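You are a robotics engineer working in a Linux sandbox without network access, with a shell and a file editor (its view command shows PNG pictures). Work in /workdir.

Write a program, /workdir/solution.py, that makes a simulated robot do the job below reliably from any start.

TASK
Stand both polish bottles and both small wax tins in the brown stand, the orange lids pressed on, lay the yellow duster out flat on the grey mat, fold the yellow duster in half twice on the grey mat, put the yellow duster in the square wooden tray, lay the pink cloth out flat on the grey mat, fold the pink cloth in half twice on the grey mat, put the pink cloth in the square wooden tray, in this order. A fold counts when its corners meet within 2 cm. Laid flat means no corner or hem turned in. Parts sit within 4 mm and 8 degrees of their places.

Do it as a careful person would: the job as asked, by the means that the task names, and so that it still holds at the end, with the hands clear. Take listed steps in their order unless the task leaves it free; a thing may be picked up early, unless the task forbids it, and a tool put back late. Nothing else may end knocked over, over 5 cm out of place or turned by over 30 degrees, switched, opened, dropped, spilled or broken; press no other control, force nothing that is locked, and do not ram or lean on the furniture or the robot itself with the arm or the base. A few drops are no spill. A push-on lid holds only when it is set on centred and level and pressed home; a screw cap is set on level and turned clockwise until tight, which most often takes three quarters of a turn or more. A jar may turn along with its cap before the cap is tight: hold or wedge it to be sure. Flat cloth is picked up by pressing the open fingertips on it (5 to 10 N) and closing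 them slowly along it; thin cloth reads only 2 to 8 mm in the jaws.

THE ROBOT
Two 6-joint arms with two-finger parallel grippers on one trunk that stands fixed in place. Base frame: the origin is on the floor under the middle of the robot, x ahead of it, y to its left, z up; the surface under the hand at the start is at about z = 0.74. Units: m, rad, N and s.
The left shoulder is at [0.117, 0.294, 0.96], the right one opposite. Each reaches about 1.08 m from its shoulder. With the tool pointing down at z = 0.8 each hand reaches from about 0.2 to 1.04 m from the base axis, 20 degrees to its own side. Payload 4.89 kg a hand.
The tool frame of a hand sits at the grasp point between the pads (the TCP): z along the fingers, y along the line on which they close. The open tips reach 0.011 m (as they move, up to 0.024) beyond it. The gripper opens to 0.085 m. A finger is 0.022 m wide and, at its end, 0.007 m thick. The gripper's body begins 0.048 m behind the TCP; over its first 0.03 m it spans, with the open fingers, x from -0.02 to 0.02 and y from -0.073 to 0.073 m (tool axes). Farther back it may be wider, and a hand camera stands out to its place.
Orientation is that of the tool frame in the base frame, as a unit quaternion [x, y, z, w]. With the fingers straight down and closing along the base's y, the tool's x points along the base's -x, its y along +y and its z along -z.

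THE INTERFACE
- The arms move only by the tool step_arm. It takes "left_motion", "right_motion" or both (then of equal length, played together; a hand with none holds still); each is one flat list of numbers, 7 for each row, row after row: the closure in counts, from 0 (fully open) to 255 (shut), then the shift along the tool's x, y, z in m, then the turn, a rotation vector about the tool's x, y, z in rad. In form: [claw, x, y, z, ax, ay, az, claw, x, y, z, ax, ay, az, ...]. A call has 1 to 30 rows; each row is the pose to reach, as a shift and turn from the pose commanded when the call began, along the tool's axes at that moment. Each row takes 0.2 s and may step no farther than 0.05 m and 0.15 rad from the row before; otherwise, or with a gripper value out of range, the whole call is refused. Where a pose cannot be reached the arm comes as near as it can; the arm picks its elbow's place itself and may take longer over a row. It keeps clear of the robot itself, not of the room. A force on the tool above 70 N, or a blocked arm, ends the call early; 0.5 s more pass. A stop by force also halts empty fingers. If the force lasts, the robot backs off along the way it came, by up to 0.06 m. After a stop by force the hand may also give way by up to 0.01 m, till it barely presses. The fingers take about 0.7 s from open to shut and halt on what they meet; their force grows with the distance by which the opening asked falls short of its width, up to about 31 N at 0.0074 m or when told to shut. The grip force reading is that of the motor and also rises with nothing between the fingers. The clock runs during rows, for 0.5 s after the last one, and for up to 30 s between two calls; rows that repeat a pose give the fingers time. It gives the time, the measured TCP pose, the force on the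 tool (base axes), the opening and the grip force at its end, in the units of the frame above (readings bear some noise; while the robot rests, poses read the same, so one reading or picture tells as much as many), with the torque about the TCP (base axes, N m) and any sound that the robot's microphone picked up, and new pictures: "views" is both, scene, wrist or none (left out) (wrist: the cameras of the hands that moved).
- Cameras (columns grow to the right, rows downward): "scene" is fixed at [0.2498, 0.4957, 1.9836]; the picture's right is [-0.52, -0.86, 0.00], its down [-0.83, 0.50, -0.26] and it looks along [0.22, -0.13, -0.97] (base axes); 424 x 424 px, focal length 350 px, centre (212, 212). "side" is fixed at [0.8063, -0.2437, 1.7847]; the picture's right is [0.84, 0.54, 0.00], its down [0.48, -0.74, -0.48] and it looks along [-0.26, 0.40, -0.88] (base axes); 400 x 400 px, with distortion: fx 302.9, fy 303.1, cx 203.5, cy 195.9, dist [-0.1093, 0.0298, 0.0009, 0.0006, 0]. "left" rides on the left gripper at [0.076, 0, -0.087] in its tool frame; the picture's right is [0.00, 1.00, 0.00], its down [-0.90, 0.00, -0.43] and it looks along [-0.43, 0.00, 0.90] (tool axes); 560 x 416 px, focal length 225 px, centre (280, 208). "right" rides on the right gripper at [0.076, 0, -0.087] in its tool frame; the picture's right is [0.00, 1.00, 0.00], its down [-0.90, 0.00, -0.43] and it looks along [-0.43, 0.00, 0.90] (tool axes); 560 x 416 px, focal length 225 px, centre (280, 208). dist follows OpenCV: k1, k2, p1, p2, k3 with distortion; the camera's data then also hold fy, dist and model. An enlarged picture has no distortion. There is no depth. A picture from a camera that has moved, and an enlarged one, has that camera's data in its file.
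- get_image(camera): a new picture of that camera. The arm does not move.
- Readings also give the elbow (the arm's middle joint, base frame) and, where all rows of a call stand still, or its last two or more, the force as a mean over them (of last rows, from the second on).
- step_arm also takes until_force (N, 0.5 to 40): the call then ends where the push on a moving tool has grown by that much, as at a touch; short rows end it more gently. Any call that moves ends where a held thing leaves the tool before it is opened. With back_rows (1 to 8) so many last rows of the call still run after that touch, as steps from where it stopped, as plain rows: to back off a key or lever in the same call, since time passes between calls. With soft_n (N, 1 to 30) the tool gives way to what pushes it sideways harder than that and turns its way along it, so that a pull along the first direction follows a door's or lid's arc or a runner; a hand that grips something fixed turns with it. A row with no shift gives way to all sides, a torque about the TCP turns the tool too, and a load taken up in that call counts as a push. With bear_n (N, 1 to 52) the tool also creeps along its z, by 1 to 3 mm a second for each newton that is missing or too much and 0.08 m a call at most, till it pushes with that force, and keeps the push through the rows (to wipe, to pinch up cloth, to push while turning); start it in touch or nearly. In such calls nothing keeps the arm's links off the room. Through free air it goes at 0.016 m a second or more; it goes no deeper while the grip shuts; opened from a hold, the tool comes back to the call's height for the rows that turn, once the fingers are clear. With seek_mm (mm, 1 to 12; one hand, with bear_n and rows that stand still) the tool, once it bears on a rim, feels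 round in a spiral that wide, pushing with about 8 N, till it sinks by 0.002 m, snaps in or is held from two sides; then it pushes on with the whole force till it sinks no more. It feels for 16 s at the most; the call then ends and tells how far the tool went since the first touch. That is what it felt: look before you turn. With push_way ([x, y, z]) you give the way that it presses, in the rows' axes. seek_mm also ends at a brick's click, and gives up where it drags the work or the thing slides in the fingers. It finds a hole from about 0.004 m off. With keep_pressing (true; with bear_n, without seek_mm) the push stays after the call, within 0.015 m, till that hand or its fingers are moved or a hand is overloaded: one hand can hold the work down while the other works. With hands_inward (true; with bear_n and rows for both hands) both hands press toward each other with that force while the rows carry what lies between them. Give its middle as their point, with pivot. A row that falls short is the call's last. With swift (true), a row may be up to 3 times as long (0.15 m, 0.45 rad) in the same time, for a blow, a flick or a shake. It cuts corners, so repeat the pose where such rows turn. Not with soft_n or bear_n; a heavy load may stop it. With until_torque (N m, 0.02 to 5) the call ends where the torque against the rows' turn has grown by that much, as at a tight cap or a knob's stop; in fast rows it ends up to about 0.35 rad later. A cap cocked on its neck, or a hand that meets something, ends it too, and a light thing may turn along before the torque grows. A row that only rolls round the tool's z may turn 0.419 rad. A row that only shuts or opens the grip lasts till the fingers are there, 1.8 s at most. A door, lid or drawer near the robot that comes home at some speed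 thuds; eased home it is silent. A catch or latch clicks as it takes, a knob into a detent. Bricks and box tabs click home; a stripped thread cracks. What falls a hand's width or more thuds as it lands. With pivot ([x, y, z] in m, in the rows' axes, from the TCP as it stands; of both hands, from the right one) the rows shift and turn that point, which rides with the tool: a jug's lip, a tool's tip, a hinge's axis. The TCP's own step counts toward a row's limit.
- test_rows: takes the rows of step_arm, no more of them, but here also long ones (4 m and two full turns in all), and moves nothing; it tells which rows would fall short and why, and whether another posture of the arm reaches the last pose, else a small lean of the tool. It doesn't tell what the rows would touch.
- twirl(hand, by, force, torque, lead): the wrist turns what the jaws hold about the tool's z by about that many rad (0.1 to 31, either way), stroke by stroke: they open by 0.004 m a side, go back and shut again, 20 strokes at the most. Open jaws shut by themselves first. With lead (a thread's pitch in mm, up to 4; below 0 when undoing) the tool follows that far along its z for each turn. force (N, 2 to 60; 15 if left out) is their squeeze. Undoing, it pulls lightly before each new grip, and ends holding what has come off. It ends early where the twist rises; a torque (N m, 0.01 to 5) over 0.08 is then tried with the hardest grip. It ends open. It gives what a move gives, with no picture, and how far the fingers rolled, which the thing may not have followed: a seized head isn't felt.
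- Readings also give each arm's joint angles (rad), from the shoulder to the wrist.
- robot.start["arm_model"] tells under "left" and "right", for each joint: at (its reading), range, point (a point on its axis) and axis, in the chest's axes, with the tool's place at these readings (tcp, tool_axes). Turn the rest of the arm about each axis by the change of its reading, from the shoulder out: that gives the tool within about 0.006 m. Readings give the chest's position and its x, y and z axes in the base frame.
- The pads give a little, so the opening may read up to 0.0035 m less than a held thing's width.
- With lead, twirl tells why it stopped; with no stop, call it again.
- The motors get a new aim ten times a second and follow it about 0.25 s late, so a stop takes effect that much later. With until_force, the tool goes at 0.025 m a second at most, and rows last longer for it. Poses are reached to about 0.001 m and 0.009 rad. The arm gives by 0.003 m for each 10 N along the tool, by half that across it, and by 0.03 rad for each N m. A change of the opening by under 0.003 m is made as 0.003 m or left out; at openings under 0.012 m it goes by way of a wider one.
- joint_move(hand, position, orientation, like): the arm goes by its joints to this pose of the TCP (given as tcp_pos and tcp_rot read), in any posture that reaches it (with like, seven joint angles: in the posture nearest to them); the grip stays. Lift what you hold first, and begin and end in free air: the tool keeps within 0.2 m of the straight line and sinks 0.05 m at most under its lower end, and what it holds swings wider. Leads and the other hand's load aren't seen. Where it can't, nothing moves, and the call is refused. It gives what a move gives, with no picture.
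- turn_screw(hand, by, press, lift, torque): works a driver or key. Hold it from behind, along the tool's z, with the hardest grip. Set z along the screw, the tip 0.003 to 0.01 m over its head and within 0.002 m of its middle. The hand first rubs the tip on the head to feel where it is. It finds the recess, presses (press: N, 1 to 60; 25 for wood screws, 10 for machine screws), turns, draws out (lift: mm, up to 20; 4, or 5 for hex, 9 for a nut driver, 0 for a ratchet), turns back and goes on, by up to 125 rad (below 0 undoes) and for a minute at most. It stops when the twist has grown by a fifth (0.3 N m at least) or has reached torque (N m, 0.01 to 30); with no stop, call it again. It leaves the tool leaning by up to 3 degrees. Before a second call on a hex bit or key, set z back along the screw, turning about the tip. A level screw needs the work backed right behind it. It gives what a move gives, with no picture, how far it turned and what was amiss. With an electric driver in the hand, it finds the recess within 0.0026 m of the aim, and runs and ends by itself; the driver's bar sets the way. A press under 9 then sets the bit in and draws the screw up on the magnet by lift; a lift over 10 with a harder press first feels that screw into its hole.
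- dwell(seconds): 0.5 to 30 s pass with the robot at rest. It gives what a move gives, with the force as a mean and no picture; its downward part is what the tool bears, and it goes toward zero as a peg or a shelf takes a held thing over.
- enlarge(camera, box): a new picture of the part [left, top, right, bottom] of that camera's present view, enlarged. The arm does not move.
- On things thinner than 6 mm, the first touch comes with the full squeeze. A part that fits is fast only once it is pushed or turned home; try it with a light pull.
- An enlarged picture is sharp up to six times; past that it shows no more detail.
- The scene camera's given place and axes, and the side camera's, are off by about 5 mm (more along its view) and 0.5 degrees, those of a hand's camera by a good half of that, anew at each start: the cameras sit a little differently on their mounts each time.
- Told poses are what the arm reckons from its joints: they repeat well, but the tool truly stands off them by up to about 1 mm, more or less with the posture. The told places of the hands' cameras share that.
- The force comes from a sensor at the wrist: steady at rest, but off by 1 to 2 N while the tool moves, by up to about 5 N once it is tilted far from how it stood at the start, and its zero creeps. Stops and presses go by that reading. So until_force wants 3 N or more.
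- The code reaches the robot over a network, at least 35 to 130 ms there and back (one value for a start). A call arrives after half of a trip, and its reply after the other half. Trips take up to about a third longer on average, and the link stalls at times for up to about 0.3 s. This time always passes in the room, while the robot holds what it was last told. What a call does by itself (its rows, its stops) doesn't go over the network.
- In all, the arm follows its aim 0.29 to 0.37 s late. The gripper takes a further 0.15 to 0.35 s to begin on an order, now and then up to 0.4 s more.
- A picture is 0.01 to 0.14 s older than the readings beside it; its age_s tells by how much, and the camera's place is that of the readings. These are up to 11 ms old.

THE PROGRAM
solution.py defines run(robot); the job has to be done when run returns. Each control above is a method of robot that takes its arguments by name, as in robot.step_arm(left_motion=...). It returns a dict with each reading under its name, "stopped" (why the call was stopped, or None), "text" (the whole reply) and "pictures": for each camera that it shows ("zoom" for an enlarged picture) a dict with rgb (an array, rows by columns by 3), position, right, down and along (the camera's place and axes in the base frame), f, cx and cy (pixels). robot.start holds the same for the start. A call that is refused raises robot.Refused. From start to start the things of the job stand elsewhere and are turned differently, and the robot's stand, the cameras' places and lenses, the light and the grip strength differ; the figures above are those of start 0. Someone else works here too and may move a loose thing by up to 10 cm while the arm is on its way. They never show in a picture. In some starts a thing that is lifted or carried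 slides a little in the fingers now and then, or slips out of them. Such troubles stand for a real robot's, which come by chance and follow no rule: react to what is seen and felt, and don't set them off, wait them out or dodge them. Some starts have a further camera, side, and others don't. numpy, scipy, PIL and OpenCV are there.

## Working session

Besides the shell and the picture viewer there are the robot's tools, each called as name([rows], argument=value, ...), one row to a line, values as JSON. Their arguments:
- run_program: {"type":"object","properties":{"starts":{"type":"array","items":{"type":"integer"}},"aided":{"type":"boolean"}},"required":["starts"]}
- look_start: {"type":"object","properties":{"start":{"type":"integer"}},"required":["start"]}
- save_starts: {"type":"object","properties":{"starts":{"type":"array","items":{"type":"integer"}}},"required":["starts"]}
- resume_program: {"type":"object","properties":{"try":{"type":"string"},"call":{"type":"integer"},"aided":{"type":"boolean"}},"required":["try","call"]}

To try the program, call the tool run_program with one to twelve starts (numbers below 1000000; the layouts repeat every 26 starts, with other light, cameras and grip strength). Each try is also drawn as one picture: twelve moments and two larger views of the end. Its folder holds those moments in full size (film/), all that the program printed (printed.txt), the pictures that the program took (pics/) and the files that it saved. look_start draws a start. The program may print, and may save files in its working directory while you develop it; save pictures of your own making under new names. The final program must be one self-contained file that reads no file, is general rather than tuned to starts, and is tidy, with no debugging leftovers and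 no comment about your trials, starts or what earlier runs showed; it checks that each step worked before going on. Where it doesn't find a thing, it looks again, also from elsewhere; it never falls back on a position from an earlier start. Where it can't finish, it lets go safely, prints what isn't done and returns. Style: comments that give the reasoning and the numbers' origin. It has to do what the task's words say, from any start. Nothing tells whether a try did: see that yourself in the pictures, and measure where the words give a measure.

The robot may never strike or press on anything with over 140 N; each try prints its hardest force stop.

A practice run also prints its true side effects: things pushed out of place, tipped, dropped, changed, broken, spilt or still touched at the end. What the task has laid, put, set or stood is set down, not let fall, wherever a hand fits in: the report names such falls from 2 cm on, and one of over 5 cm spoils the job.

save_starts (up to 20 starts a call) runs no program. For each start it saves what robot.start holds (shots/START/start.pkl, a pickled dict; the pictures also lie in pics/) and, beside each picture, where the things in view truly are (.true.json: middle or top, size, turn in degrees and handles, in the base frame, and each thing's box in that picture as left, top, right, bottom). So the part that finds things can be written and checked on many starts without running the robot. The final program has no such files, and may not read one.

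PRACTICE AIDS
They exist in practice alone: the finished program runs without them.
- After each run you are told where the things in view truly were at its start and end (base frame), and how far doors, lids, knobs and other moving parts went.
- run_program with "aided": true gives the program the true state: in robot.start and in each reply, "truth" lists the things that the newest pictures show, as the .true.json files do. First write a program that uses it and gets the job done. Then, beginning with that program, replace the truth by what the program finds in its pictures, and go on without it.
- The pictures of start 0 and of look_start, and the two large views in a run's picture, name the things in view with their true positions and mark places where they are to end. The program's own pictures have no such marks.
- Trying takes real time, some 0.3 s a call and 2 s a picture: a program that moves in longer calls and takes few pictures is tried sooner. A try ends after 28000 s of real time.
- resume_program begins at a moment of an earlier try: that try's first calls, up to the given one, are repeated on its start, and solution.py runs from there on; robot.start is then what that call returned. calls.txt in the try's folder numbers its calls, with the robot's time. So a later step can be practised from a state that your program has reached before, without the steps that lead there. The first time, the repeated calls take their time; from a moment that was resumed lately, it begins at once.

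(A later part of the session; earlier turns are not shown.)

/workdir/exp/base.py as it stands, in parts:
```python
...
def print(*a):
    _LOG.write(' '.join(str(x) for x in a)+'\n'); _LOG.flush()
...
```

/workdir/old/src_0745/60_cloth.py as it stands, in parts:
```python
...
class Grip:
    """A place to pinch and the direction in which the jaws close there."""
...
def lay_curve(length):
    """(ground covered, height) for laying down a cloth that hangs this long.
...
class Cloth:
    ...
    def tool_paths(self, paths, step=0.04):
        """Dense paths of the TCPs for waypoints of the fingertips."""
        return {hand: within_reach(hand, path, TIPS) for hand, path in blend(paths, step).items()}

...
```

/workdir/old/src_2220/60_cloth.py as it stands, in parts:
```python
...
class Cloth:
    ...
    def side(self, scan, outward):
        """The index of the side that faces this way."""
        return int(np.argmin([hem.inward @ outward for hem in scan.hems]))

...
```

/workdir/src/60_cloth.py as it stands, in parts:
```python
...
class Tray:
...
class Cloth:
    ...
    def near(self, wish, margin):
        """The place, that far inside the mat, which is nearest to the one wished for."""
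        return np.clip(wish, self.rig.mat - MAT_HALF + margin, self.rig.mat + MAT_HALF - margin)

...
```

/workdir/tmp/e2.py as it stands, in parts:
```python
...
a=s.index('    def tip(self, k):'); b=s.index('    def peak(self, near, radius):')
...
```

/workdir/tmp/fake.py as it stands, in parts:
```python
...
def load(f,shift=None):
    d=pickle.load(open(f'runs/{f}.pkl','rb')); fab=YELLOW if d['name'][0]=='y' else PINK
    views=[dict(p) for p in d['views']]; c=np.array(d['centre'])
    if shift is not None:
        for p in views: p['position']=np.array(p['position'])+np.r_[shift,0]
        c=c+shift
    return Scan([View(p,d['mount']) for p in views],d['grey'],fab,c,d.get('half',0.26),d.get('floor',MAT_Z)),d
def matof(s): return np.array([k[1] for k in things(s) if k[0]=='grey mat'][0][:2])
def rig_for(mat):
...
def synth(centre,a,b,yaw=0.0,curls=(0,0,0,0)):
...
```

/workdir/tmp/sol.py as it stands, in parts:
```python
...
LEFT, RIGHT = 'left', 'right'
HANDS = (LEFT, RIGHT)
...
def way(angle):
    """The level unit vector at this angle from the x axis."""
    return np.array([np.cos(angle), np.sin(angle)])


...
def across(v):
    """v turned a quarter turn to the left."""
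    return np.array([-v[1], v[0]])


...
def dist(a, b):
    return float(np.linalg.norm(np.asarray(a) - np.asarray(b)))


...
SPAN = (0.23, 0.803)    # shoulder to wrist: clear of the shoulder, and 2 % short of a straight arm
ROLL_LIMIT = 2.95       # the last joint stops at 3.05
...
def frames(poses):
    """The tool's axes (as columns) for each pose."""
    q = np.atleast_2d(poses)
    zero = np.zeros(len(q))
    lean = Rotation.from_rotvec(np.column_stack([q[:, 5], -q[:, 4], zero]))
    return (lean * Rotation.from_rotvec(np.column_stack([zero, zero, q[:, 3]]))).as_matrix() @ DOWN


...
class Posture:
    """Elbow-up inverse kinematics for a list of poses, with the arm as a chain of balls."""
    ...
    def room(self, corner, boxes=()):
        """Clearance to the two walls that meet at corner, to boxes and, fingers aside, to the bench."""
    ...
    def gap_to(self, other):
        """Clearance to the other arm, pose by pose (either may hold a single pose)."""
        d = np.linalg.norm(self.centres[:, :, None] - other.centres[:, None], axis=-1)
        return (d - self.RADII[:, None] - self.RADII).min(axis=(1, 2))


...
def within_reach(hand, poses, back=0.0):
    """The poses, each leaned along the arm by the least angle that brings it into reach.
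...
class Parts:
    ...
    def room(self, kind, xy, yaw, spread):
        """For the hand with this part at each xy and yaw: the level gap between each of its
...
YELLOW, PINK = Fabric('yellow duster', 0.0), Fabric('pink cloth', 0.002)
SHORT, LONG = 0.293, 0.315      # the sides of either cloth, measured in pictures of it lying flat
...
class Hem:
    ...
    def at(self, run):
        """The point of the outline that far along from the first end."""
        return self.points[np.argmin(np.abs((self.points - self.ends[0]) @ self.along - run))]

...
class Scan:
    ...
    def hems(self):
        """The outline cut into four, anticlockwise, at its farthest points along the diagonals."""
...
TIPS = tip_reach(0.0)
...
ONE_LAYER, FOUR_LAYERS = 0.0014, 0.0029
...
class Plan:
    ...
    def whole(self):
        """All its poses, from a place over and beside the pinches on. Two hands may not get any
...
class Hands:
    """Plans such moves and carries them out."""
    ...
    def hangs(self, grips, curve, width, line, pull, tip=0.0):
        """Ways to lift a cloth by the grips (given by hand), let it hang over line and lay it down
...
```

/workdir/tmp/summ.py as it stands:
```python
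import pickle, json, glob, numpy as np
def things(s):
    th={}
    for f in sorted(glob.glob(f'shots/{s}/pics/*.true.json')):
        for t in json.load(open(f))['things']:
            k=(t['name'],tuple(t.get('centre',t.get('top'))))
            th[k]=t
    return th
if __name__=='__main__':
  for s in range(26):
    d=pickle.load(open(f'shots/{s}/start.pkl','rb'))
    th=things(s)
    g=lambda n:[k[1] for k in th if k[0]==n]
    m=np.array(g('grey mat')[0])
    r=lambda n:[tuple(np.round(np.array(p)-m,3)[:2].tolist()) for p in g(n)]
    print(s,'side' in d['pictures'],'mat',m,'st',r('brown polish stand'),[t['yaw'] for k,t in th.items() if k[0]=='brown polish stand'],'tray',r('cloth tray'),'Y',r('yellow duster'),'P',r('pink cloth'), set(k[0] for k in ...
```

```bash
cd /workdir; cat tmp/t40.py; sed -n 1,172p src/10_arms.py; grep -n "FOLD2\|SHIFT" runs/077_start2{08,09,10,13,14,16}/log.txt | cut -c1-150
```

```text
from fake import *
import traceback
out=[]
sol.note=lambda *a: out.append(' '.join(map(str,a))) if not str(a[0]).startswith((' ',)) else None
Hands.peek=lambda *a: None
cv2.imwrite=lambda *a: None
V['tag']='x'
for s in map(int,sys.argv[1:]):
    mat=matof(s); print('==',s,mat)
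    for rep in range(2):
        rig=rig_for(mat); tray=Tray(rig); tray.middle,tray.along=mat+[0.2-0.04*rep,-0.43],way(1.48+0.18*rep)
        tray.find=lambda: rig.travel({LEFT: rig.park(LEFT), RIGHT: rig.vantage(RIGHT, tray.middle, 0.42, heading(RIGHT, tray.middle))}, JAW, hold=2)
        rig.truth=[]
        h=Hands(rig); h.chance=np.random.default_rng(s); rg=np.random.default_rng(s+rep*100)
        c=Cloth(rig,h,tray,PINK); out.clear(); T=time.time(); c.place=c.site
        curls=rg.choice([0.003,0.003,0.014],4)
        try:
            for k in range(12):
                n=len(c.open_sides)
                if n==0: sc=synth(c.place,0.292,0.313,0.05+rep*np.pi/2,curls)
                elif n==1: sc=synth(c.place,0.157,0.293,bearing(c.open_sides[0]))
                else: sc=synth(c.place,0.156,0.146,bearing(c.open_sides[0]))
                if n: out.append('%s'%c.on_mat(sc.outline))
                if c.advance(sc): out.append('DONE'); break
        except Trouble as e: out.append('TROUBLE %s'%e)
        except Exception: traceback.print_exc()
        print('  ',' | '.join(re.sub(r'\[array.*','',x.strip()).replace(' ','')[:70] for x in out),'%.1fs'%(time.time()-T),flush=True)

# ---------------------------------------------------------------------------------------------
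# Arm geometry
#
# A pose is six numbers: x, y, z, yaw, lean_x, lean_y. The tool points down, is turned by yaw and
# then leaned so that the fingers point along the lean vector by its length in rad. At yaw 0 the
# jaws close along y and the camera is on the robot's side. Straight blends of such poses never
# wind the wrist past its stop, as blends of quaternions might.
# ---------------------------------------------------------------------------------------------
DOWN = np.diag([-1.0, 1.0, -1.0])
# Link lengths, read off robot.start["arm_model"].
SHOULDER = {hand: np.array([0.06, 0.42 * SIDE[hand], 0.96]) for hand in HANDS}
UPPER_ARM, FOREARM, INSET, WRIST, TOOL = 0.425, 0.392, 0.134, 0.0997, 0.2422
SPAN = (0.23, 0.803)    # shoulder to wrist: clear of the shoulder, and 2 % short of a straight arm
ROLL_LIMIT = 2.95       # the last joint stops at 3.05
# Balls (x, y, z, radius; tool axes) that cover fingers, knuckles, body, camera, cable box, wrist.
TOOL_BALLS = np.array([[0, 0, -0.01, 0.022], [0, 0.025, -0.055, 0.03], [0, -0.025, -0.055, 0.03],
                       [0, 0, -0.10, 0.043], [0.085, 0, -0.11, 0.035], [-0.05, 0, -0.11, 0.033],
                       [0, 0, -0.15, 0.045], [0, 0, -0.20, 0.045], [0, 0, -0.242, 0.05],
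                       [0, 0, -0.275, 0.045]])


def pose(xy, z, yaw=0.0, lean=(0.0, 0.0)):
    return np.array([xy[0], xy[1], z, yaw, lean[0], lean[1]], float)


def raised(q, by):
    return q + np.array([0, 0, by, 0, 0, 0])


def shifted(poses, xy):
    return np.asarray(poses) + np.r_[xy, 0, 0, 0, 0]


def at_height(q, z):
    return raised(q, z - q[2])


def frames(poses):
    """The tool's axes (as columns) for each pose."""
    q = np.atleast_2d(poses)
    zero = np.zeros(len(q))
    lean = Rotation.from_rotvec(np.column_stack([q[:, 5], -q[:, 4], zero]))
    return (lean * Rotation.from_rotvec(np.column_stack([zero, zero, q[:, 3]]))).as_matrix() @ DOWN


def posed(place, axes, rough_yaw):
    """The pose with this place and these axes; rough_yaw settles which whole turn it is in."""
    lean = unit(axes[:2, 2]) * np.arccos(np.clip(-axes[2, 2], -1, 1))
    level = Rotation.from_rotvec([-lean[1], lean[0], 0]).apply(axes[:, 0])
    return pose(place, place[2], rough_yaw + wrap(bearing(-level) - rough_yaw), lean)


def tipped(q, lean):
    """The pose with a further lean on top of its own."""
    return posed(q[:3], Rotation.from_rotvec([lean[1], -lean[0], 0]).as_matrix() @ frames(q)[0], q[3])


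def heading(hand, xy):
    """Bearing of the arm's plane when its wrist is over xy; the wrist sits INSET off that plane."""
    d = np.asarray(xy)[..., :2] - SHOULDER[hand][:2]
    inset = np.arcsin(np.minimum(1, INSET / np.linalg.norm(d, axis=-1)))
    return np.arctan2(d[..., 1], d[..., 0]) + SIDE[hand] * inset


class Posture:
    """Elbow-up inverse kinematics for a list of poses, with the arm as a chain of balls."""
    RADII = np.r_[TOOL_BALLS[:, 3], [0.047] * 11, [0.068] * 3, [0.062] * 5, 0.08]

    def __init__(self, hand, poses):
        self.shoulder = SHOULDER[hand]
        self.q = q = np.atleast_2d(poses)
        self.axes = axes = frames(q)
        self.wrist = q[:, :3] - TOOL * axes[:, :, 2]
        psi = heading(hand, self.wrist)
        self.ahead = np.column_stack([np.cos(psi), np.sin(psi), 0 * psi])
        normal = np.column_stack([-np.sin(psi), np.cos(psi), 0 * psi])
        self.outward = SIDE[hand] * normal
        link = np.cross(axes[:, :, 2], normal)
        self.link = link / np.linalg.norm(link, axis=1, keepdims=True)
        self.reach = self.wrist - WRIST * self.link + INSET * self.outward - self.shoulder
        self.span = np.linalg.norm(self.reach, axis=1)
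        self.rough_roll = psi - q[:, 3]

    @cached_property
    def roll(self):
        x, z = self.axes[:, :, 0], self.axes[:, :, 2]
        roll = np.arctan2(np.sum(np.cross(x, self.link) * z, axis=1), -np.sum(self.link * x, axis=1))
        return self.rough_roll + wrap(roll - self.rough_roll)

    @cached_property
    def centres(self):
        """Of the balls: tool, two wrist links, forearm, elbow, upper arm and the shoulder's cap."""
        bend = (UPPER_ARM ** 2 + self.span ** 2 - FOREARM ** 2) / (2 * UPPER_ARM * self.span)
        rise = np.arctan2(self.reach[:, 2], np.sum(self.reach * self.ahead, axis=1)) + np.arccos(np.clip(bend, -1, 1))
        upper = UPPER_ARM * (np.cos(rise)[:, None] * self.ahead + np.sin(rise)[:, None] * [0, 0, 1])
        elbow = self.shoulder + upper
        balls = [self.q[:, :3] + self.axes @ ball[:3] for ball in TOOL_BALLS]
        balls += [self.wrist - t * self.link for t in (0.05, 0.1, 0.125)]
        balls += [self.wrist - WRIST * self.link + t * self.outward for t in (0.06, 0.12, 0.16)]
        balls += [elbow + t * (self.reach - upper) for t in (0.17, 0.33, 0.5, 0.67, 0.83)]
        balls += [elbow - t * self.outward for t in (0.0, 0.08, 0.15)]
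        balls += [elbow - INSET * self.outward - t * upper for t in (0.2, 0.4, 0.6, 0.8, 1.0)]
        return np.stack(balls + [self.shoulder - (INSET + 0.03) * self.outward], axis=1)

    def in_reach(self):
        return (self.span > SPAN[0]) & (self.span < SPAN[1]) & (np.abs(self.roll) < ROLL_LIMIT)

    def room(self, corner, boxes=()):
        """Clearance to the two walls that meet at corner, to boxes and, fingers aside, to the bench."""
        gaps = [(corner - self.centres[:, :, :2]).min(axis=2) - self.RADII,
                self.centres[:, 3:, 2] - self.RADII[3:] - TABLE_Z]
        for low, high in boxes:
            outside = np.maximum(np.maximum(low - self.centres, self.centres - high), 0)
            gaps.append(np.linalg.norm(outside, axis=2) - self.RADII)
        return np.hstack(gaps).min(axis=1)

    def gap_to(self, other):
        """Clearance to the other arm, pose by pose (either may hold a single pose)."""
        d = np.linalg.norm(self.centres[:, :, None] - other.centres[:, None], axis=-1)
        return (d - self.RADII[:, None] - self.RADII).min(axis=(1, 2))


def tip_reach(gap):
    """How far the fingertips reach beyond the TCP: they swing on links of 0.057."""
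    return np.sqrt(0.057 ** 2 - (gap / 2 - 0.006) ** 2) - 0.0327


def backed(poses, by):
    """The poses drawn back along the fingers: from where the tips are to be to where the TCP is."""
    q = np.array(poses, float)
    q[..., :3] -= by * frames(q)[:, :, 2].reshape(q[..., :3].shape)
    return q


def within_reach(hand, poses, back=0.0):
    """The poses, each leaned along the arm by the least angle that brings it into reach.

    With back, they give a point that far beyond the TCP, and the TCP's poses are returned.
    """
    q = np.array(np.atleast_2d(poses), float)
    ahead = way(heading(hand, q)).T
    for _ in range(45):
        span = Posture(hand, backed(q, back)).span
        step = 0.02 * ((span > SPAN[1] - 0.003).astype(float) - (span < SPAN[0] + 0.003))
        if not step.any():
            break
        q[:, 4:6] += step[:, None] * ahead
    return backed(q if np.ndim(poses) == 2 else q[0], back)


def blend(paths, step=0.045):
    """Fills in waypoints, for all hands alike, till each step is short enough for one row."""
    paths = {hand: np.array(path, float) for hand, path in paths.items()}
    dense = {hand: [] for hand in paths}
    for i in range(1, len(next(iter(paths.values())))):
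        count = 1
        for path in paths.values():
            d = path[i] - path[i - 1]
            turn = abs(d[3]) + np.hypot(d[4], d[5])
            count = max(count, int(np.ceil(max(np.linalg.norm(d[:3]) / step, turn / 0.14))))
        for hand, path in paths.items():
            dense[hand] += list(np.linspace(path[i - 1], path[i], count + 1)[1:])
    return {hand: np.array(rows) for hand, rows in dense.items()}


def thin_out(path, step):
    """Waypoints along the same path, evenly spaced; a radian of turn counts as 0.15 m."""
    path = np.array(path)
    run = np.r_[0, np.cumsum(np.linalg.norm(np.diff(path[:, :4], axis=0) * [1, 1, 1, 0.15], axis=1))]
    marks = np.linspace(0, run[-1], int(run[-1] / step) + 2)
    return np.column_stack([np.interp(marks, run, column) for column in path.T])
runs/077_start208/log.txt:225:SHIFT ['left'] [ 0.001 -0.095] 2.36
runs/077_start208/log.txt:229:FOLD2 tip 0.85 excess 0.0 [-0. -1.] 1.59 [array([-0.  , -0.35]), array([0.  , 0.24])]
runs/077_start208/log.txt:241:SHIFT ['left'] [0.301 0.095] -0.02
runs/077_start209/log.txt:75:FOLD2 tip 0.85 excess 0.0 [-1.  0.] -0.02 [array([ 0.01, -0.35]), array([-0.  ,  0.35])]
runs/077_start209/log.txt:84:SHIFT ['left'] [0.319 0.012] 1.5
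runs/077_start209/log.txt:252:FOLD2 tip 0.85 excess 0.0 [-1.  0.] 0.0 [array([-0.01, -0.35]), array([-0.  ,  0.35])]
runs/077_start210/log.txt:92:SHIFT ['left'] [ 0.02  -0.078] 1.58
runs/077_start210/log.txt:97:FOLD2 tip 0.6 excess 0.0 [-1.  0.] 0.05 [array([-0.01, -0.35]), array([0.  , 0.24])]
runs/077_start210/log.txt:109:SHIFT ['left'] [0.153 0.114] 1.4
runs/077_start210/log.txt:234:SHIFT ['left'] [ 0.021 -0.08 ] 1.57
runs/077_start210/log.txt:239:FOLD2 tip 0.6 excess 0.0 [-1.  0.] 0.02 [array([-0.01, -0.35]), array([0.  , 0.24])]
runs/077_start210/log.txt:251:SHIFT ['left'] [0.13  0.111] 1.5
runs/077_start213/log.txt:48:SHIFT ['left'] [ 0.04  -0.099] -0.79
runs/077_start213/log.txt:52:FOLD2 tip 0.85 excess 0.0 [-1.  0.] -0.05 [array([ 0.01, -0.35]), array([-0.  ,  0.13])]
runs/077_start213/log.txt:64:SHIFT ['left'] [0.35  0.025] 1.67
runs/077_start213/log.txt:187:SHIFT ['left'] [ 0.04  -0.095] -0.79
runs/077_start213/log.txt:191:FOLD2 tip 0.85 excess 0.0 [-1.  0.] -0.06 [array([ 0.  , -0.35]), array([-0.  ,  0.13])]
runs/077_start213/log.txt:203:SHIFT ['left'] [0.348 0.021] 1.55
runs/077_start213/log.txt:231:SHIFT ['left'] [0.009 0.107] 0.04
runs/077_start213/log.txt:236:SHIFT ['left'] [-0.006 -0.108] -0.02
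runs/077_start213/log.txt:241:SHIFT ['left'] [0.006 0.109] 0.03
runs/077_start214/log.txt:134:SHIFT ['left'] [ 0.    -0.029] -0.78
runs/077_start214/log.txt:138:FOLD2 tip 0.85 excess 0.0 [-1.  0.] -0.02 [array([ 0.01, -0.35]), array([-0.  ,  0.13])]
runs/077_start214/log.txt:150:SHIFT ['left'] [0.345 0.01 ] 1.7
runs/077_start216/log.txt:163:SHIFT ['left'] [ 0.038 -0.091] -0.78
runs/077_start216/log.txt:167:FOLD2 tip 0.85 excess 0.0 [-1.  0.] 0.01 [array([ 0.  , -0.35]), array([-0.  ,  0.13])]
runs/077_start216/log.txt:179:SHIFT ['left'] [0.345 0.019] 1.6
runs/077_start216/log.txt:299:SHIFT ['left'] [ 0.039 -0.1  ] -0.79
runs/077_start216/log.txt:303:FOLD2 tip 0.85 excess 0.0 [-1.  0.] -0.04 [array([ 0.01, -0.35]), array([-0.01,  0.24])]
```

```bash
cd /workdir; sed -n 1,200p src/30_rig.py; cat tmp/ed.py
```

```text
# ---------------------------------------------------------------------------------------------
# The robot: moves, looks and what it has learnt about its cameras and the bench
# ---------------------------------------------------------------------------------------------
TRAVEL_Z = 0.93     # the fingertips clear the bottles in the stand (0.84) by 6 cm


class Rig:
    def __init__(self, robot):
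        self.robot = robot
        self.state = robot.start
        self.opening = {hand: JAW for hand in HANDS}
        self.mount = {hand: np.zeros(6) for hand in HANDS}
        self.grey = {}      # the mat's colour as each hand's camera sees it
        self.pressed = False
        self.snaps = 0
        self.caution = 0.0  # more room that is asked for after the robot has balked at a free move
        self.mat = None
        self.corner = np.array([np.inf, np.inf])    # where the two walls meet
        self.boxes = {}     # things to keep clear of, each as its lowest and its highest corner

    # ----- readings

    def axes(self, hand):
        return Rotation.from_quat(self.state[hand + '_tcp_rot']).as_matrix()

    def pose(self, hand):
        place = np.array(self.state[hand + '_tcp_pos'])
        return posed(place, self.axes(hand), heading(hand, place) + SIDE[hand] * self.state[hand + '_joint angles'][6])

    def gap(self, hand):
        return self.state[hand + '_finger_gap']

    def force(self, hand):
        return np.array(self.state.get(hand + '_mean force', self.state[hand + '_wrist_force']))

    def on_bench(self, xy, margin=0.0):
        return np.all((BENCH[0] - margin < xy - self.mat) & (xy - self.mat < BENCH[1] + margin), axis=-1)

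    # ----- moving

    def clearance(self, paths, resting=None):
        """The least room to walls, bench and other arm along dense paths; below 0 if out of reach.
        A hand with no path stays where it is, or at its resting pose if one is given."""
        poses = {**(resting or {hand: self.pose(hand) for hand in HANDS}), **paths}
        arms = {hand: Posture(hand, poses[hand]) for hand in HANDS}
        if not all(arms[hand].in_reach().all() for hand in paths):
            return -1.0
        return min([arms[LEFT].gap_to(arms[RIGHT]).min()]
                   + [arms[hand].room(self.corner, self.boxes.values()).min() for hand in paths])

    def move(self, paths, gap=None, step=0.045, hold=0, despite_loss=False, **options):
        """Takes each hand through its waypoints and returns why it stopped, if asked to stop.

        A waypoint is a pose, or a pose with the opening as a seventh number. gap is an opening to
        go to on the way to the first waypoint, hold a number of rows to stand still at the end.
        With despite_loss the move goes on to its end even if a held thing leaves the fingers.
        """
        full = {}
        for hand, path in paths.items():
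            full[hand] = [np.r_[self.pose(hand), self.opening[hand]]]
            for q in np.atleast_2d(path) if np.ndim(path[0]) == 0 else path:
                opening = q[6] if len(q) > 6 else full[hand][-1][6] if gap is None else gap
                full[hand].append(np.r_[q[:6], opening])
            full[hand] += full[hand][-1:] * hold
        rows = blend(full, step)
        while len(next(iter(rows.values()))):
            ends = {hand: rows[hand][:30][-1] for hand in rows}
            shift = max(dist(self.pose(hand)[:3], ends[hand][:3]) for hand in rows)
            motions = {hand + '_motion': self._rows(hand, rows[hand][:30]) for hand in rows}
            try:
                self.state = self.robot.step_arm(**motions, **options)
            except self.robot.Refused as refusal:
                raise Trouble(str(refusal)) from refusal
            ex = [l for l in self.state['text'].split('\n') if not l.startswith(('time', 'left_', 'right_', 'chest', 'left joints', 'right joints', 'pictures')) and 'changed by as much' not in l]  # dev
            if ex: note('  !!', self.state['time'], ex)  # dev
            self.opening.update({hand: ends[hand][6] for hand in rows})
            self.snaps += any('snap' in line for line in self.state['text'].split('\n') if 'heard' in line)
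            stopped = self.state['stopped']
            if stopped and 'as much as was asked' in stopped:
                return stopped
            lost = stopped and despite_loss and re.search(r'row (\d+).*left the tool', stopped)
            if stopped and not lost:
                raise Trouble(stopped)
            # A press leaves the hand's aim up to 2 cm under its place, so the next lift ends low.
            limit = 0.03 if self.pressed else 0.012
            self.pressed = 'bear_n' in options or (self.pressed and shift < 0.01)
            if not (self.pressed or lost) and any(dist(self.pose(hand)[:3], ends[hand][:3]) > limit for hand in rows):
                raise Trouble('a hand fell short of its pose')
            done = int(lost[1]) - 1 if lost else 30
            rows = blend({hand: [np.r_[self.pose(hand), self.opening[hand]], *rows[hand][done:]] for hand in rows}, 0.049)
        return None

    def _rows(self, hand, poses):
        """Poses as step_arm rows: shifts and turns from the present pose, in the tool's axes."""
        axes = self.axes(hand)
        shift = (poses[:, :3] - self.state[hand + '_tcp_pos']) @ axes
        turn = Rotation.from_matrix(axes.T @ frames(poses)).as_rotvec()
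        closure = np.clip(255 * (1 - poses[:, 6] / JAW), 0, 255)
        return np.column_stack([closure, shift, turn]).ravel().tolist()

    def set_gap(self, hands, gap, **options):
        return self.move({hand: self.pose(hand) for hand in hands}, gap, **options)

    def withdraw(self, hands, by):
        """Takes empty hands straight up. Leaving a pressed thing can be told as its loss, which is no matter."""
        self.move({hand: within_reach(hand, [raised(self.pose(hand), z) for z in (by / 2, by)]) for hand in hands},
                  despite_loss=True)

    def keep_clear_of(self, name, middle, along, half, top):
        """Notes a box on the bench, with 15 mm to spare for the open fingers."""
        extent = np.abs(along) * half[0] + np.abs(across(along)) * half[1] + 0.015
        self.boxes[name] = (np.r_[middle - extent, 0], np.r_[middle + extent, top + 0.015])

    @staticmethod
    def route(starts, goals, floor):
        """Dense paths to the goals that rise to floor first and come down from it last."""
        paths = {}
        for hand, goal in goals.items():
            here = starts[hand]
            far = dist(here[:2], goal[:2]) > 0.02 or abs(here[3] - goal[3]) > 0.2
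            low = floor if far else 0
            paths[hand] = [here, at_height(here, max(here[2], low)), at_height(goal, max(goal[2], low)), goal]
        dense = blend(paths)
        moving = np.any([np.abs(np.diff(np.vstack([paths[hand][0], dense[hand]]), axis=0)).max(axis=1) > 1e-6
                         for hand in goals], axis=0)
        moving[-1] = True
        return {hand: within_reach(hand, dense[hand][moving]) for hand in goals}

    def travel(self, goals, gap=None, floor=TRAVEL_Z, hold=0):
        """Free moves to the goals: together if there is room, else in turn, higher up or by way of the parks."""
        def orders(aims):
            singly = [{hand: aims[hand]} for hand in aims]
            return [[aims], singly, singly[::-1]][:2 * len(aims) - 1]

        self.get_clear()
        best = (-0.015, None)       # the balls stand out from the true arm by more than that
        detours = [[]] + orders({hand: self.park(hand) for hand in HANDS})
        if len(goals) == 2:
            # The hands turn while they are still well apart.
            apart = 0.13 * unit(goals[LEFT][:2] - goals[RIGHT][:2])
            wide = {hand: within_reach(hand, shifted(raised(goals[hand], 0.05), SIDE[hand] * apart)) for hand in HANDS}
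            detours += [detour + order for detour in detours[:2] for order in orders(wide)]
        for detour, height, order in itertools.product(detours, (floor, 1.02), orders(goals)):
            here, legs, room = {hand: self.pose(hand) for hand in HANDS}, [], np.inf
            for aims in detour + order:
                legs.append(self.route(here, aims, height))
                room = min(room, self.clearance(legs[-1], here))
                here.update({hand: path[-1] for hand, path in legs[-1].items()})
            best = max(best, (room, legs), key=lambda option: option[0])
            if room > 0.005 + self.caution:
                break
        if best[1] is None:
            raise Trouble('there is no clear way for the hands')
        if best[0] < 0.005 or len(best[1]) > 1: note('  travel', round(best[0], 3), len(best[1]))  # dev
        try:
            for paths in best[1]:
                self.move(paths, gap, 0.049, hold)
        except Trouble:
            self.caution += 0.02
            self.get_clear()
            raise
        self.caution = max(0.0, self.caution - 0.005)

    def get_clear(self):
        """Steps out of a tight spot, from which no free move would pass the test."""
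        barred = set()
        for _ in range(6):
            here = {hand: self.pose(hand) for hand in HANDS}
            if not -1 < self.clearance(here) < 0.003 + self.caution:
                return
            steps = {(hand, k): within_reach(hand, shifted(raised(here[hand], 0.02), 0.03 * way(k * np.pi / 4)))
                     for hand in HANDS for k in range(8) if (hand, k) not in barred}
            hand, k = max(steps, key=lambda key: self.clearance({**here, key[0]: steps[key]}))
            note('  getclear', self.clearance(here), hand, k)  # dev
            try:
                self.move({hand: steps[hand, k]})
            except Trouble:
                barred.add((hand, k))

    def park(self, hand):
        """A pose high up at the hand's own side of the mat, out of the other's way."""
        xy = np.array([0.5, 0.42 * SIDE[hand]]) if self.mat is None else np.array(
            [min(self.mat[0] - 0.05, 0.62), self.mat[1] + (0.36 if hand == LEFT else -0.45)])
        return within_reach(hand, pose(xy, 1.05, heading(hand, xy)))

    # ----- looking

    def look(self, hand, box=None):
        """A picture from a hand's camera, enlarged to the pixel box if one is given."""
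        if box is None:
            reply = self.robot.get_image(camera=hand)
        else:
            reply = self.robot.enlarge(camera=hand, box=[int(round(n)) for n in box])
        self.truth = reply.get('truth')  # dev
        return View(reply['pictures'][hand if box is None else 'zoom'], self.mount[hand])

    def look_at(self, hand, centre, half, z=MAT_Z):
        """An enlarged picture of the box round centre, from where the hand stands."""
        axes = self.axes(hand)
def sub(path, old, new, count=1):
    path='src/'+path if not path.startswith(('src/','tmp/','exp/')) else path
    s=open(path).read()
    assert s.count(old)>=1, (path, old[:70])
    if count==1: assert s.count(old)==1, (path, old[:70], s.count(old))
    open(path,'w').write(s.replace(old,new))
def between(path, start, end, new):
    path='src/'+path if not path.startswith(('src/','tmp/','exp/')) else path
    s=open(path).read()
    assert s.count(start)==1,(path,start,s.count(start))
    i=s.index(start); j=s.index(end,i) if end else len(s)
    open(path,'w').write(s[:i]+new+s[j:])
```

```bash
cd /workdir; export PYTHONPATH=$PYTHONPATH:tmp; grep -n "def line" -A12 src/60_cloth.py; cat > tmp/t52.py <<'E'
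from fake import *
mats=sorted({tuple(matof(s).round(3)) for s in range(26)},key=lambda m:(-m[1],m[0]))
print([(tuple(map(float,m)),[s for s in range(26) if tuple(matof(s).round(3))==m]) for m in mats])
tip=float(sys.argv[1])
for m in mats[:8]:
    mat=np.array(m); rig=rig_for(mat); h=Hands(rig); c=Cloth(rig,h,Tray(rig),YELLOW)
    sc=synth(c.near(c.strip_site+[0,-0.02],(0.16,0.09)),0.157,0.293,np.pi/2); free=sc.side(way(np.pi/2))
    grips=[Grip(hem.at(hem.length / 2) + inset * hem.inward, hem.along, 0.08, least=FOUR_LAYERS, hump=0.05) for hem, inset in ((sc.hems[free], 0.02), (sc.hems[free - 2], 0.028))]
    length=(0.293-0.13)/2; width,curve=dist(*(g.xy for g in grips)),lay_curve(length,0.1)
    print(m,'width %.3f'%width)
    for pull in way(np.array([2,3,4,5,6,0])*np.pi/4).T:
        margin=(LONG/4+0.015)*np.abs(pull)+(width/2+0.035)*np.abs(across(pull))
        best=None
        for site in {tuple(c.near(c.packet_site+s,margin)) for s in itertools.product((-0.1,0,0.1,0.2),(-0.05,0.08))}:
          for order in (grips,grips[::-1]):
            line=c.line(curve,pull,np.array(site)+(length/2-0.13)*pull)
            for more,plan in h.hangs(dict(zip(HANDS,order)),curve,width,line,pull,tip):
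                dense=h.tool_paths(plan.down,1.0,0.0); arms={k:Posture(k,dense[k]) for k in HANDS}
                vals=dict(gap=arms[LEFT].gap_to(arms[RIGHT]).min(),room=min(a.room(rig.corner,rig.boxes.values()).min() for a in arms.values()),roll=min(ROLL_LIMIT-np.abs(a.roll).max() for a in arms.values())/10,span=min(min(a.span.min()-SPAN[0],SPAN[1]-a.span.max()) for a in arms.values())+0.01)
                w=min(vals.values())
                if best is None or w>best[0]: best=(w,{k:round(float(v),3) for k,v in vals.items()},(np.array(site)-mat).round(2),round(more,2))
        if best and best[0]>-0.03: print('   ',pull.round(1),*best[1:])
E
time python3 tmp/t52.py 1.1
```

```text
274:    def line(self, curve, pull, middle):
275-        """Where to let the cloth hang so that the middle of the hands' way comes near that place. All
276-        of it stays over the mat, so a cloth that slips out falls neither off the bench nor on the stand."""
277-        low, high = curve[:, 0].min(), curve[:, 0].max()
278-        slack = np.maximum(MAT_HALF - [0.05, 0.04] - (high - low) / 2 * np.abs(pull), 0)
279-        return np.clip(middle, self.rig.mat - slack, self.rig.mat + slack) - (high + low) / 2 * pull
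280-
281-    def pinch(self, scan, plan):
282-        self.show(scan, plan)  # dev
283-        try:
284-            self.hands.pinch(plan)
285-        except Trouble:
286-            self.missed += [grip.xy for hand, grip in plan.grips.items()
[((0.555, 0.505), [2, 25]), ((0.555, 0.455), [10, 16, 24]), ((0.605, 0.455), [20]), ((0.655, 0.455), [8, 22]), ((0.555, 0.405), [11, 12, 17, 21]), ((0.605, 0.405), [0]), ((0.655, 0.405), [5, 9]), ((0.705, 0.405), [6]), ((0.505, 0.355), [19]), ((0.605, 0.355), [3, 14]), ((0.705, 0.355), [18]), ((0.755, 0.205), [1]), ((0.705, 0.055), [23]), ((0.655, 0.005), [7]), ((0.855, 0.005), [4, 13, 15])]
(np.float64(0.555), np.float64(0.505)) width 0.108
    [0. 1.] {'gap': -0.005, 'room': 0.008, 'roll': 0.188, 'span': -0.026} [ 0.02 -0.16] 0.59
    [-0.7  0.7] {'gap': 0.006, 'room': 0.034, 'roll': 0.255, 'span': 0.014} [ 0.02 -0.12] 0.47
    [-1.  0.] {'gap': -0.022, 'room': 0.004, 'roll': 0.181, 'span': 0.014} [-0.08 -0.06] 0.35
    [-0. -1.] {'gap': 0.04, 'room': 0.01, 'roll': 0.01, 'span': 0.096} [-0.08 -0.16] 0.59
    [1. 0.] {'gap': 0.024, 'room': 0.018, 'roll': 0.056, 'span': 0.013} [ 0.02 -0.06] 0.35
(np.float64(0.555), np.float64(0.455)) width 0.108
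    [0. 1.] {'gap': 0.004, 'room': 0.032, 'roll': 0.186, 'span': 0.014} [ 0.02 -0.06] 0.59
    [-0.7  0.7] {'gap': 0.006, 'room': 0.034, 'roll': 0.259, 'span': 0.055} [ 0.02 -0.12] 0.47
    [-1.  0.] {'gap': 0.005, 'room': 0.004, 'roll': 0.178, 'span': 0.016} [-0.08 -0.06] 0.35
    [-0.7 -0.7] {'gap': -0.003, 'room': -0.027, 'roll': 0.14, 'span': 0.014} [-0.08 -0.06] 0.32
    [-0. -1.] {'gap': 0.04, 'room': 0.017, 'roll': 0.019, 'span': 0.143} [-0.08 -0.16] 0.59
    [1. 0.] {'gap': 0.008, 'room': 0.028, 'roll': 0.066, 'span': 0.013} [ 0.02 -0.06] 0.35
(np.float64(0.605), np.float64(0.455)) width 0.108
    [0. 1.] {'gap': 0.004, 'room': 0.032, 'roll': 0.186, 'span': 0.014} [-0.03 -0.06] 0.59
    [-0.7  0.7] {'gap': 0.006, 'room': 0.037, 'roll': 0.259, 'span': 0.055} [-0.03 -0.12] 0.47
    [-1.  0.] {'gap': 0.04, 'room': 0.009, 'roll': 0.071, 'span': 0.014} [-0.12 -0.16] 0.35
    [-0.7 -0.7] {'gap': -0.009, 'room': -0.014, 'roll': 0.137, 'span': 0.014} [-0.12 -0.12] 0.32
    [-0. -1.] {'gap': 0.04, 'room': 0.019, 'roll': 0.019, 'span': 0.143} [-0.12 -0.16] 0.59
    [1. 0.] {'gap': 0.042, 'room': 0.022, 'roll': 0.063, 'span': 0.014} [ 0.07 -0.06] 0.35
(np.float64(0.655), np.float64(0.455)) width 0.108
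    [0. 1.] {'gap': 0.004, 'room': 0.032, 'roll': 0.186, 'span': 0.014} [-0.08 -0.06] 0.59
    [-0.7  0.7] {'gap': 0.006, 'room': 0.037, 'roll': 0.259, 'span': 0.055} [-0.08 -0.12] 0.47
    [-1.  0.] {'gap': 0.04, 'room': 0.021, 'roll': 0.071, 'span': 0.014} [-0.18 -0.16] 0.35
    [-0.7 -0.7] {'gap': -0.006, 'room': 0.004, 'roll': 0.139, 'span': 0.013} [-0.15 -0.06] 0.32
    [-0. -1.] {'gap': 0.04, 'room': 0.019, 'roll': 0.019, 'span': 0.143} [-0.18 -0.16] 0.59
    [1. 0.] {'gap': 0.021, 'room': 0.023, 'roll': 0.066, 'span': 0.013} [ 0.02 -0.06] 0.2
(np.float64(0.555), np.float64(0.405)) width 0.108
    [0. 1.] {'gap': 0.008, 'room': 0.064, 'roll': 0.18, 'span': 0.013} [ 0.02 -0.06] 0.44
    [-0.7  0.7] {'gap': 0.006, 'room': 0.034, 'roll': 0.244, 'span': 0.047} [ 0.12 -0.06] 0.47
    [-1.  0.] {'gap': 0.006, 'room': 0.003, 'roll': 0.051, 'span': 0.015} [-0.08 -0.06] 0.35
    [-0. -1.] {'gap': 0.04, 'room': 0.02, 'roll': 0.027, 'span': 0.189} [-0.08 -0.16] 0.59
    [1. 0.] {'gap': 0.04, 'room': 0.014, 'roll': 0.107, 'span': 0.014} [-0.08 -0.06] 0.35
(np.float64(0.605), np.float64(0.405)) width 0.108
    [0. 1.] {'gap': 0.048, 'room': 0.022, 'roll': 0.2, 'span': 0.013} [ 0.07 -0.06] 0.59
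    [-0.7  0.7] {'gap': 0.006, 'room': 0.032, 'roll': 0.24, 'span': 0.032} [ 0.07 -0.06] 0.47
    [-1.  0.] {'gap': 0.04, 'room': 0.016, 'roll': 0.092, 'span': 0.014} [-0.12 -0.16] 0.35
    [-0.7 -0.7] {'gap': -0.007, 'room': -0.009, 'roll': 0.138, 'span': 0.014} [-0.12 -0.06] 0.32
    [-0. -1.] {'gap': 0.04, 'room': 0.02, 'roll': 0.027, 'span': 0.189} [-0.12 -0.16] 0.59
    [1. 0.] {'gap': 0.025, 'room': 0.022, 'roll': 0.074, 'span': 0.013} [ 0.07 -0.06] 0.35
(np.float64(0.655), np.float64(0.405)) width 0.108
    [0. 1.] {'gap': 0.048, 'room': 0.022, 'roll': 0.2, 'span': 0.013} [ 0.02 -0.06] 0.59
    [-0.7  0.7] {'gap': 0.006, 'room': 0.032, 'roll': 0.24, 'span': 0.032} [ 0.02 -0.06] 0.47
    [-1.  0.] {'gap': 0.038, 'room': 0.023, 'roll': 0.051, 'span': 0.015} [-0.18 -0.06] 0.35
    [-0.7 -0.7] {'gap': -0.012, 'room': 0.007, 'roll': 0.136, 'span': 0.011} [-0.15 -0.06] 0.32
    [-0. -1.] {'gap': 0.04, 'room': 0.02, 'roll': 0.023, 'span': 0.138} [-0.08 -0.16] 0.59
    [1. 0.] {'gap': 0.025, 'room': 0.022, 'roll': 0.074, 'span': 0.013} [ 0.02 -0.06] 0.35
(np.float64(0.705), np.float64(0.405)) width 0.108
    [0. 1.] {'gap': 0.048, 'room': 0.022, 'roll': 0.2, 'span': 0.013} [-0.03 -0.06] 0.59
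    [-0.7  0.7] {'gap': 0.006, 'room': 0.042, 'roll': 0.24, 'span': 0.032} [-0.03 -0.06] 0.47
    [-1.  0.] {'gap': 0.04, 'room': 0.017, 'roll': 0.084, 'span': 0.053} [-0.12 -0.06] 0.35
    [-0.7 -0.7] {'gap': -0.003, 'room': 0.002, 'roll': 0.13, 'span': 0.017} [-0.12 -0.06] 0.32
    [-0. -1.] {'gap': 0.04, 'room': 0.02, 'roll': 0.023, 'span': 0.138} [-0.12 -0.16] 0.59
    [1. 0.] {'gap': 0.02, 'room': 0.024, 'roll': 0.075, 'span': 0.013} [-0.18 -0.06] 0.35
real	0m49.590s
user	0m48.889s
sys	0m0.224s
```

```bash
cd /workdir; export PYTHONPATH=$PYTHONPATH:tmp; cat > tmp/t53.py <<'E'
from fake import *
tip=float(sys.argv[1])
def vals(h,rig,paths,step):
    dense=h.tool_paths(paths,step,0.0); arms={k:Posture(k,dense[k]) for k in HANDS}
    g=arms[LEFT].gap_to(arms[RIGHT]); r={k:a.room(rig.corner,rig.boxes.values()) for k,a in arms.items()}
    return dict(gap=g.min(),roomL=r[LEFT].min(),roomR=r[RIGHT].min(),roll=0.006+min(ROLL_LIMIT-np.abs(a.roll).max() for a in arms.values())/10,span=min(min(a.span.min()-SPAN[0],SPAN[1]-a.span.max()) for a in arms.values())+0.01),dense,g.argmin()/len(g)
for s in map(int,sys.argv[2:]):
    mat=matof(s); rig=rig_for(mat); h=Hands(rig); c=Cloth(rig,h,Tray(rig),YELLOW)
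    sc=synth(c.near(c.strip_site+[0,-0.02],(0.16,0.09)),0.157,0.293,np.pi/2); free=sc.side(way(np.pi/2))
    grips=[Grip(hem.at(hem.length / 2) + inset * hem.inward, hem.along, 0.08, least=FOUR_LAYERS, hump=0.05) for hem, inset in ((sc.hems[free], 0.02), (sc.hems[free - 2], 0.028))]
    length=(0.293-0.13)/2; width,curve=dist(*(g.xy for g in grips)),lay_curve(length,0.1)
    print(s,mat,'strip',(sc.middle-mat).round(2))
    for pull in way(np.array([2,3,4,6,0])*np.pi/4).T:
        margin=(LONG/4+0.015)*np.abs(pull)+(width/2+0.035)*np.abs(across(pull))
        res=[]
        for site in {tuple(c.near(c.packet_site+s,margin)) for s in itertools.product((-0.1,0,0.1),(-0.05,0.08))}:
          for order in (grips,grips[::-1]):
            line=c.line(curve,pull,np.array(site)+(length/2-0.13)*pull)
            for more,plan in h.hangs(dict(zip(HANDS,order)),curve,width,line,pull,tip):
                v,dense,_=vals(h,rig,plan.down,1.0)
                if min(v.values())<0.0: continue
                eff=[round(float(-frames(within_reach(k,plan.down[k][1],TIPS))[0][:2,2]@pull),2) for k in HANDS]
                v,dense,at=vals(h,rig,plan.whole(),0.09)
                res.append((min(min(v.values()),0.0065)+0.001*min(eff),{k:round(float(x),3) for k,x in v.items() if x<0.012},round(at,2),(np.array(site)-mat).round(2),round(more,2),np.arcsin(eff).round(2)))
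        if res: print('   ',pull.round(1),len(res),*max(res,key=lambda r:r[0])[1:],flush=True)
E
time (python3 tmp/t53.py 1.1 2 10 8 11 > tmp/o1 & python3 tmp/t53.py 1.1 0 5 6 1 > tmp/o2; wait); cat tmp/o1 tmp/o2
```

```text
2 [0.555 0.505] strip [ 0.06 -0.16]
    [-0.7  0.7] 1 {'gap': -0.009} 0.0 [ 0.02 -0.12] 0.47 [1. 1.]
    [-0. -1.] 2 {'gap': -0.009, 'roomL': 0.006, 'roomR': 0.01} 0.0 [-0.08 -0.16] 0.59 [1. 1.]
    [1. 0.] 6 {'gap': -0.003, 'roomR': 0.003} 0.29 [ 0.02 -0.16] 0.2 [1.06 1.04]
10 [0.555 0.455] strip [ 0.06 -0.16]
    [0. 1.] 4 {'gap': -0.009} 0.0 [ 0.02 -0.06] 0.59 [1.   0.66]
    [-0.7  0.7] 4 {'gap': -0.009} 0.0 [ 0.02 -0.12] 0.47 [1. 1.]
    [-1.  0.] 3 {'gap': 0.005, 'roomR': 0.004} 0.72 [-0.08 -0.06] 0.35 [1. 1.]
    [-0. -1.] 4 {'gap': -0.009, 'roomR': 0.006} 0.0 [-0.08 -0.06] 0.59 [1. 1.]
    [1. 0.] 5 {'gap': 0.008, 'roomR': 0.008} 0.28 [-0.08 -0.06] 0.35 [1. 1.]
8 [0.655 0.455] strip [-0.04 -0.16]
    [0. 1.] 4 {'gap': -0.009, 'roomR': 0.011} 0.0 [-0.08 -0.06] 0.59 [1.   0.66]
    [-0.7  0.7] 3 {'gap': -0.009, 'roomR': 0.011} 0.0 [-0.08 -0.12] 0.47 [1. 1.]
    [-1.  0.] 9 {'roomR': 0.011} 0.0 [-0.18 -0.16] 0.35 [1. 1.]
    [-0. -1.] 6 {'gap': -0.009, 'roomL': 0.006, 'roomR': 0.011} 0.0 [-0.08 -0.16] 0.59 [1. 1.]
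    [1. 0.] 13 {'gap': -0.003, 'roomR': 0.005} 0.29 [ 0.02 -0.16] 0.2 [1.06 0.91]
11 [0.555 0.405] strip [ 0.06 -0.16]
    [0. 1.] 8 {'gap': -0.009} 0.0 [ 0.02 -0.06] 0.59 [1.   0.79]
    [-0.7  0.7] 4 {'gap': -0.009} 0.0 [ 0.02 -0.12] 0.47 [1. 1.]
    [-1.  0.] 3 {'roomR': 0.003} 0.0 [-0.08 -0.06] 0.35 [1. 1.]
    [-0. -1.] 5 {'gap': -0.009, 'roomR': 0.011} 0.0 [-0.08 -0.06] 0.59 [1. 1.]
    [1. 0.] 10 {} 0.0 [-0.08 -0.06] 0.35 [1. 1.]
0 [0.605 0.405] strip [ 0.02 -0.16]
    [0. 1.] 8 {'gap': -0.009, 'roomR': 0.011} 0.0 [-0.03 -0.06] 0.59 [1.   0.79]
    [-0.7  0.7] 4 {'gap': -0.009, 'roomR': 0.011} 0.0 [-0.03 -0.12] 0.47 [1. 1.]
    [-1.  0.] 6 {'roomR': 0.01} 0.0 [-0.12 -0.06] 0.35 [1. 1.]
    [-0. -1.] 5 {'gap': -0.009, 'roomR': 0.011} 0.0 [-0.12 -0.06] 0.59 [1. 1.]
    [1. 0.] 18 {'roomR': 0.008} 0.0 [-0.12 -0.06] 0.35 [1. 1.]
5 [0.655 0.405] strip [-0.04 -0.16]
    [0. 1.] 8 {'gap': -0.009, 'roomR': 0.011} 0.0 [-0.08 -0.06] 0.59 [1.   0.79]
    [-0.7  0.7] 4 {'gap': -0.009, 'roomR': 0.011} 0.0 [ 0.02 -0.06] 0.47 [1. 1.]
    [-1.  0.] 9 {'roomR': 0.011} 0.0 [-0.18 -0.06] 0.35 [1. 1.]
    [-0. -1.] 9 {'gap': -0.009, 'roomR': 0.011} 0.0 [-0.18 -0.06] 0.59 [1. 1.]
    [1. 0.] 14 {'roomR': 0.001} 0.0 [-0.18 -0.06] 0.35 [1. 1.]
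6 [0.705 0.405] strip [-0.08 -0.16]
    [0. 1.] 8 {'gap': -0.009} 0.0 [-0.12 -0.06] 0.59 [1.   0.79]
    [-0.7  0.7] 6 {'gap': -0.009} 0.0 [-0.15 -0.06] 0.47 [1. 1.]
    [-1.  0.] 12 {} 0.0 [-0.12 -0.16] 0.35 [1. 1.]
    [-0. -1.] 10 {'gap': -0.009} 0.0 [-0.19 -0.16] 0.59 [1. 1.]
    [1. 0.] 14 {'gap': -0.003, 'roomR': 0.006} 0.61 [-0.12 -0.16] 0.2 [1.06 1.04]
1 [0.755 0.205] strip [-0.1  -0.16]
    [0. 1.] 6 {'gap': 0.004, 'roomR': 0.009} 0.39 [-0.17 -0.06] 0.59 [1. 1.]
    [-0.7  0.7] 12 {'roomR': 0.009} 0.4 [-0.07 -0.12] 0.47 [1. 1.]
    [-1.  0.] 18 {'roomR': 0.009} 0.0 [-0.18 -0.06] 0.35 [1. 1.]
    [-0. -1.] 16 {'gap': 0.004, 'roomR': 0.009} 0.39 [-0.19 -0.16] 0.59 [1. 1.]
    [1. 0.] 9 {'roomR': 0.009} 0.0 [-0.18 -0.06] 0.35 [1. 1.]
real	0m17.717s
user	0m32.385s
sys	0m0.251s
```

```bash
cd /workdir; for f in runs/077_*/log.txt; do awk -v f=${f:14:3} '/^UNFOLD/{n=26} n>0{ if ($0 ~ /^(UNFOLD|ONE|PAIR|TROUBLE|FOLD|DRAG|IRON)/) printf "%s ", substr($1,1,4); else if ($0 ~ /^  lifted/) printf "%s ", substr($3,3,6); else if ($0 ~ /^scan/) printf "[%s] ", $7; n--; if(n==0) print f }' $f; done; python3 - <<'E'
import pickle,glob
d=pickle.load(open(sorted(glob.glob('/workdir/shots/*/start.pkl'))[0],'rb'))
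for h in('left','right'):
    m=d['arm_model'][h]; print(h,[(j['range']) for j in (m['joints'] if isinstance(m,dict) and 'joints' in m else m)])
E
```

```text
UNFO ONE 0.0032 TROU [0.0220] UNFO ONE 0.0036 TROU [0.0217] UNFO ONE 0.0048 [0.0398] PAIR 0.0016 TROU UNFO ONE 0.0029 [0.0388] PAIR 0.0052 [0.0317] [0.0327] 209
UNFO ONE 0.0024 UNFO ONE 0.0036 TROU [0.0224] UNFO ONE 0.0029 [0.0308] ONE 0.0029 [0.0387] PAIR 0.0039 [0.0530] 211
UNFO ONE 0.0053 TROU [0.0194] UNFO ONE 0.0091 TROU [0.0188] UNFO ONE 0.0076 [0.0215] ONE 0.0046 [0.0282] PAIR 0.0042 212
UNFO ONE 0.0032 TROU [0.0236] UNFO ONE 0.0035 TROU [0.0232] UNFO ONE 0.0024 [0.0414] PAIR 0.0032 [0.0769] PAIR 213
UNFO ONE 0.0028 [0.0366] PAIR 0.0032 TROU [0.0379] PAIR 0.0024 213
UNFO ONE 0.0023 [0.0396] PAIR 0.0026 [0.0431] PAIR 0.0033 214
UNFO ONE 0.0024 [0.0413] PAIR 0.002, [0.0461] PAIR 215
UNFO ONE 0.0028 [0.0303] PAIR 0.0028 [0.0303] PAIR 215
UNFO ONE 0.0029 [0.0295] [0.0306] 216
UNFO ONE 0.0036 TROU [0.0223] UNFO ONE 0.0044 TROU [0.0228] UNFO ONE 0.0044 [0.0222] ONE 0.0023 [0.0396] PAIR 0.0029 TROU [0.0397] 227
UNFO ONE 0.0035 TROU [0.0215] UNFO ONE 0.0035 TROU [0.0207] UNFO ONE 0.0052 [0.0278] PAIR 0.0029 [0.0289] [0.0311] PAIR 231
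UNFO ONE 0.0041 TROU [0.0215] UNFO ONE 0.0043 TROU [0.0209] UNFO ONE 0.0032 [0.0218] PAIR 0.0003 TROU [0.0212] ONE 0.0035 231Traceback (most recent call last):
  File "<stdin>", line 4, in <module>
TypeError: string indices must be integers, not 'str'
```

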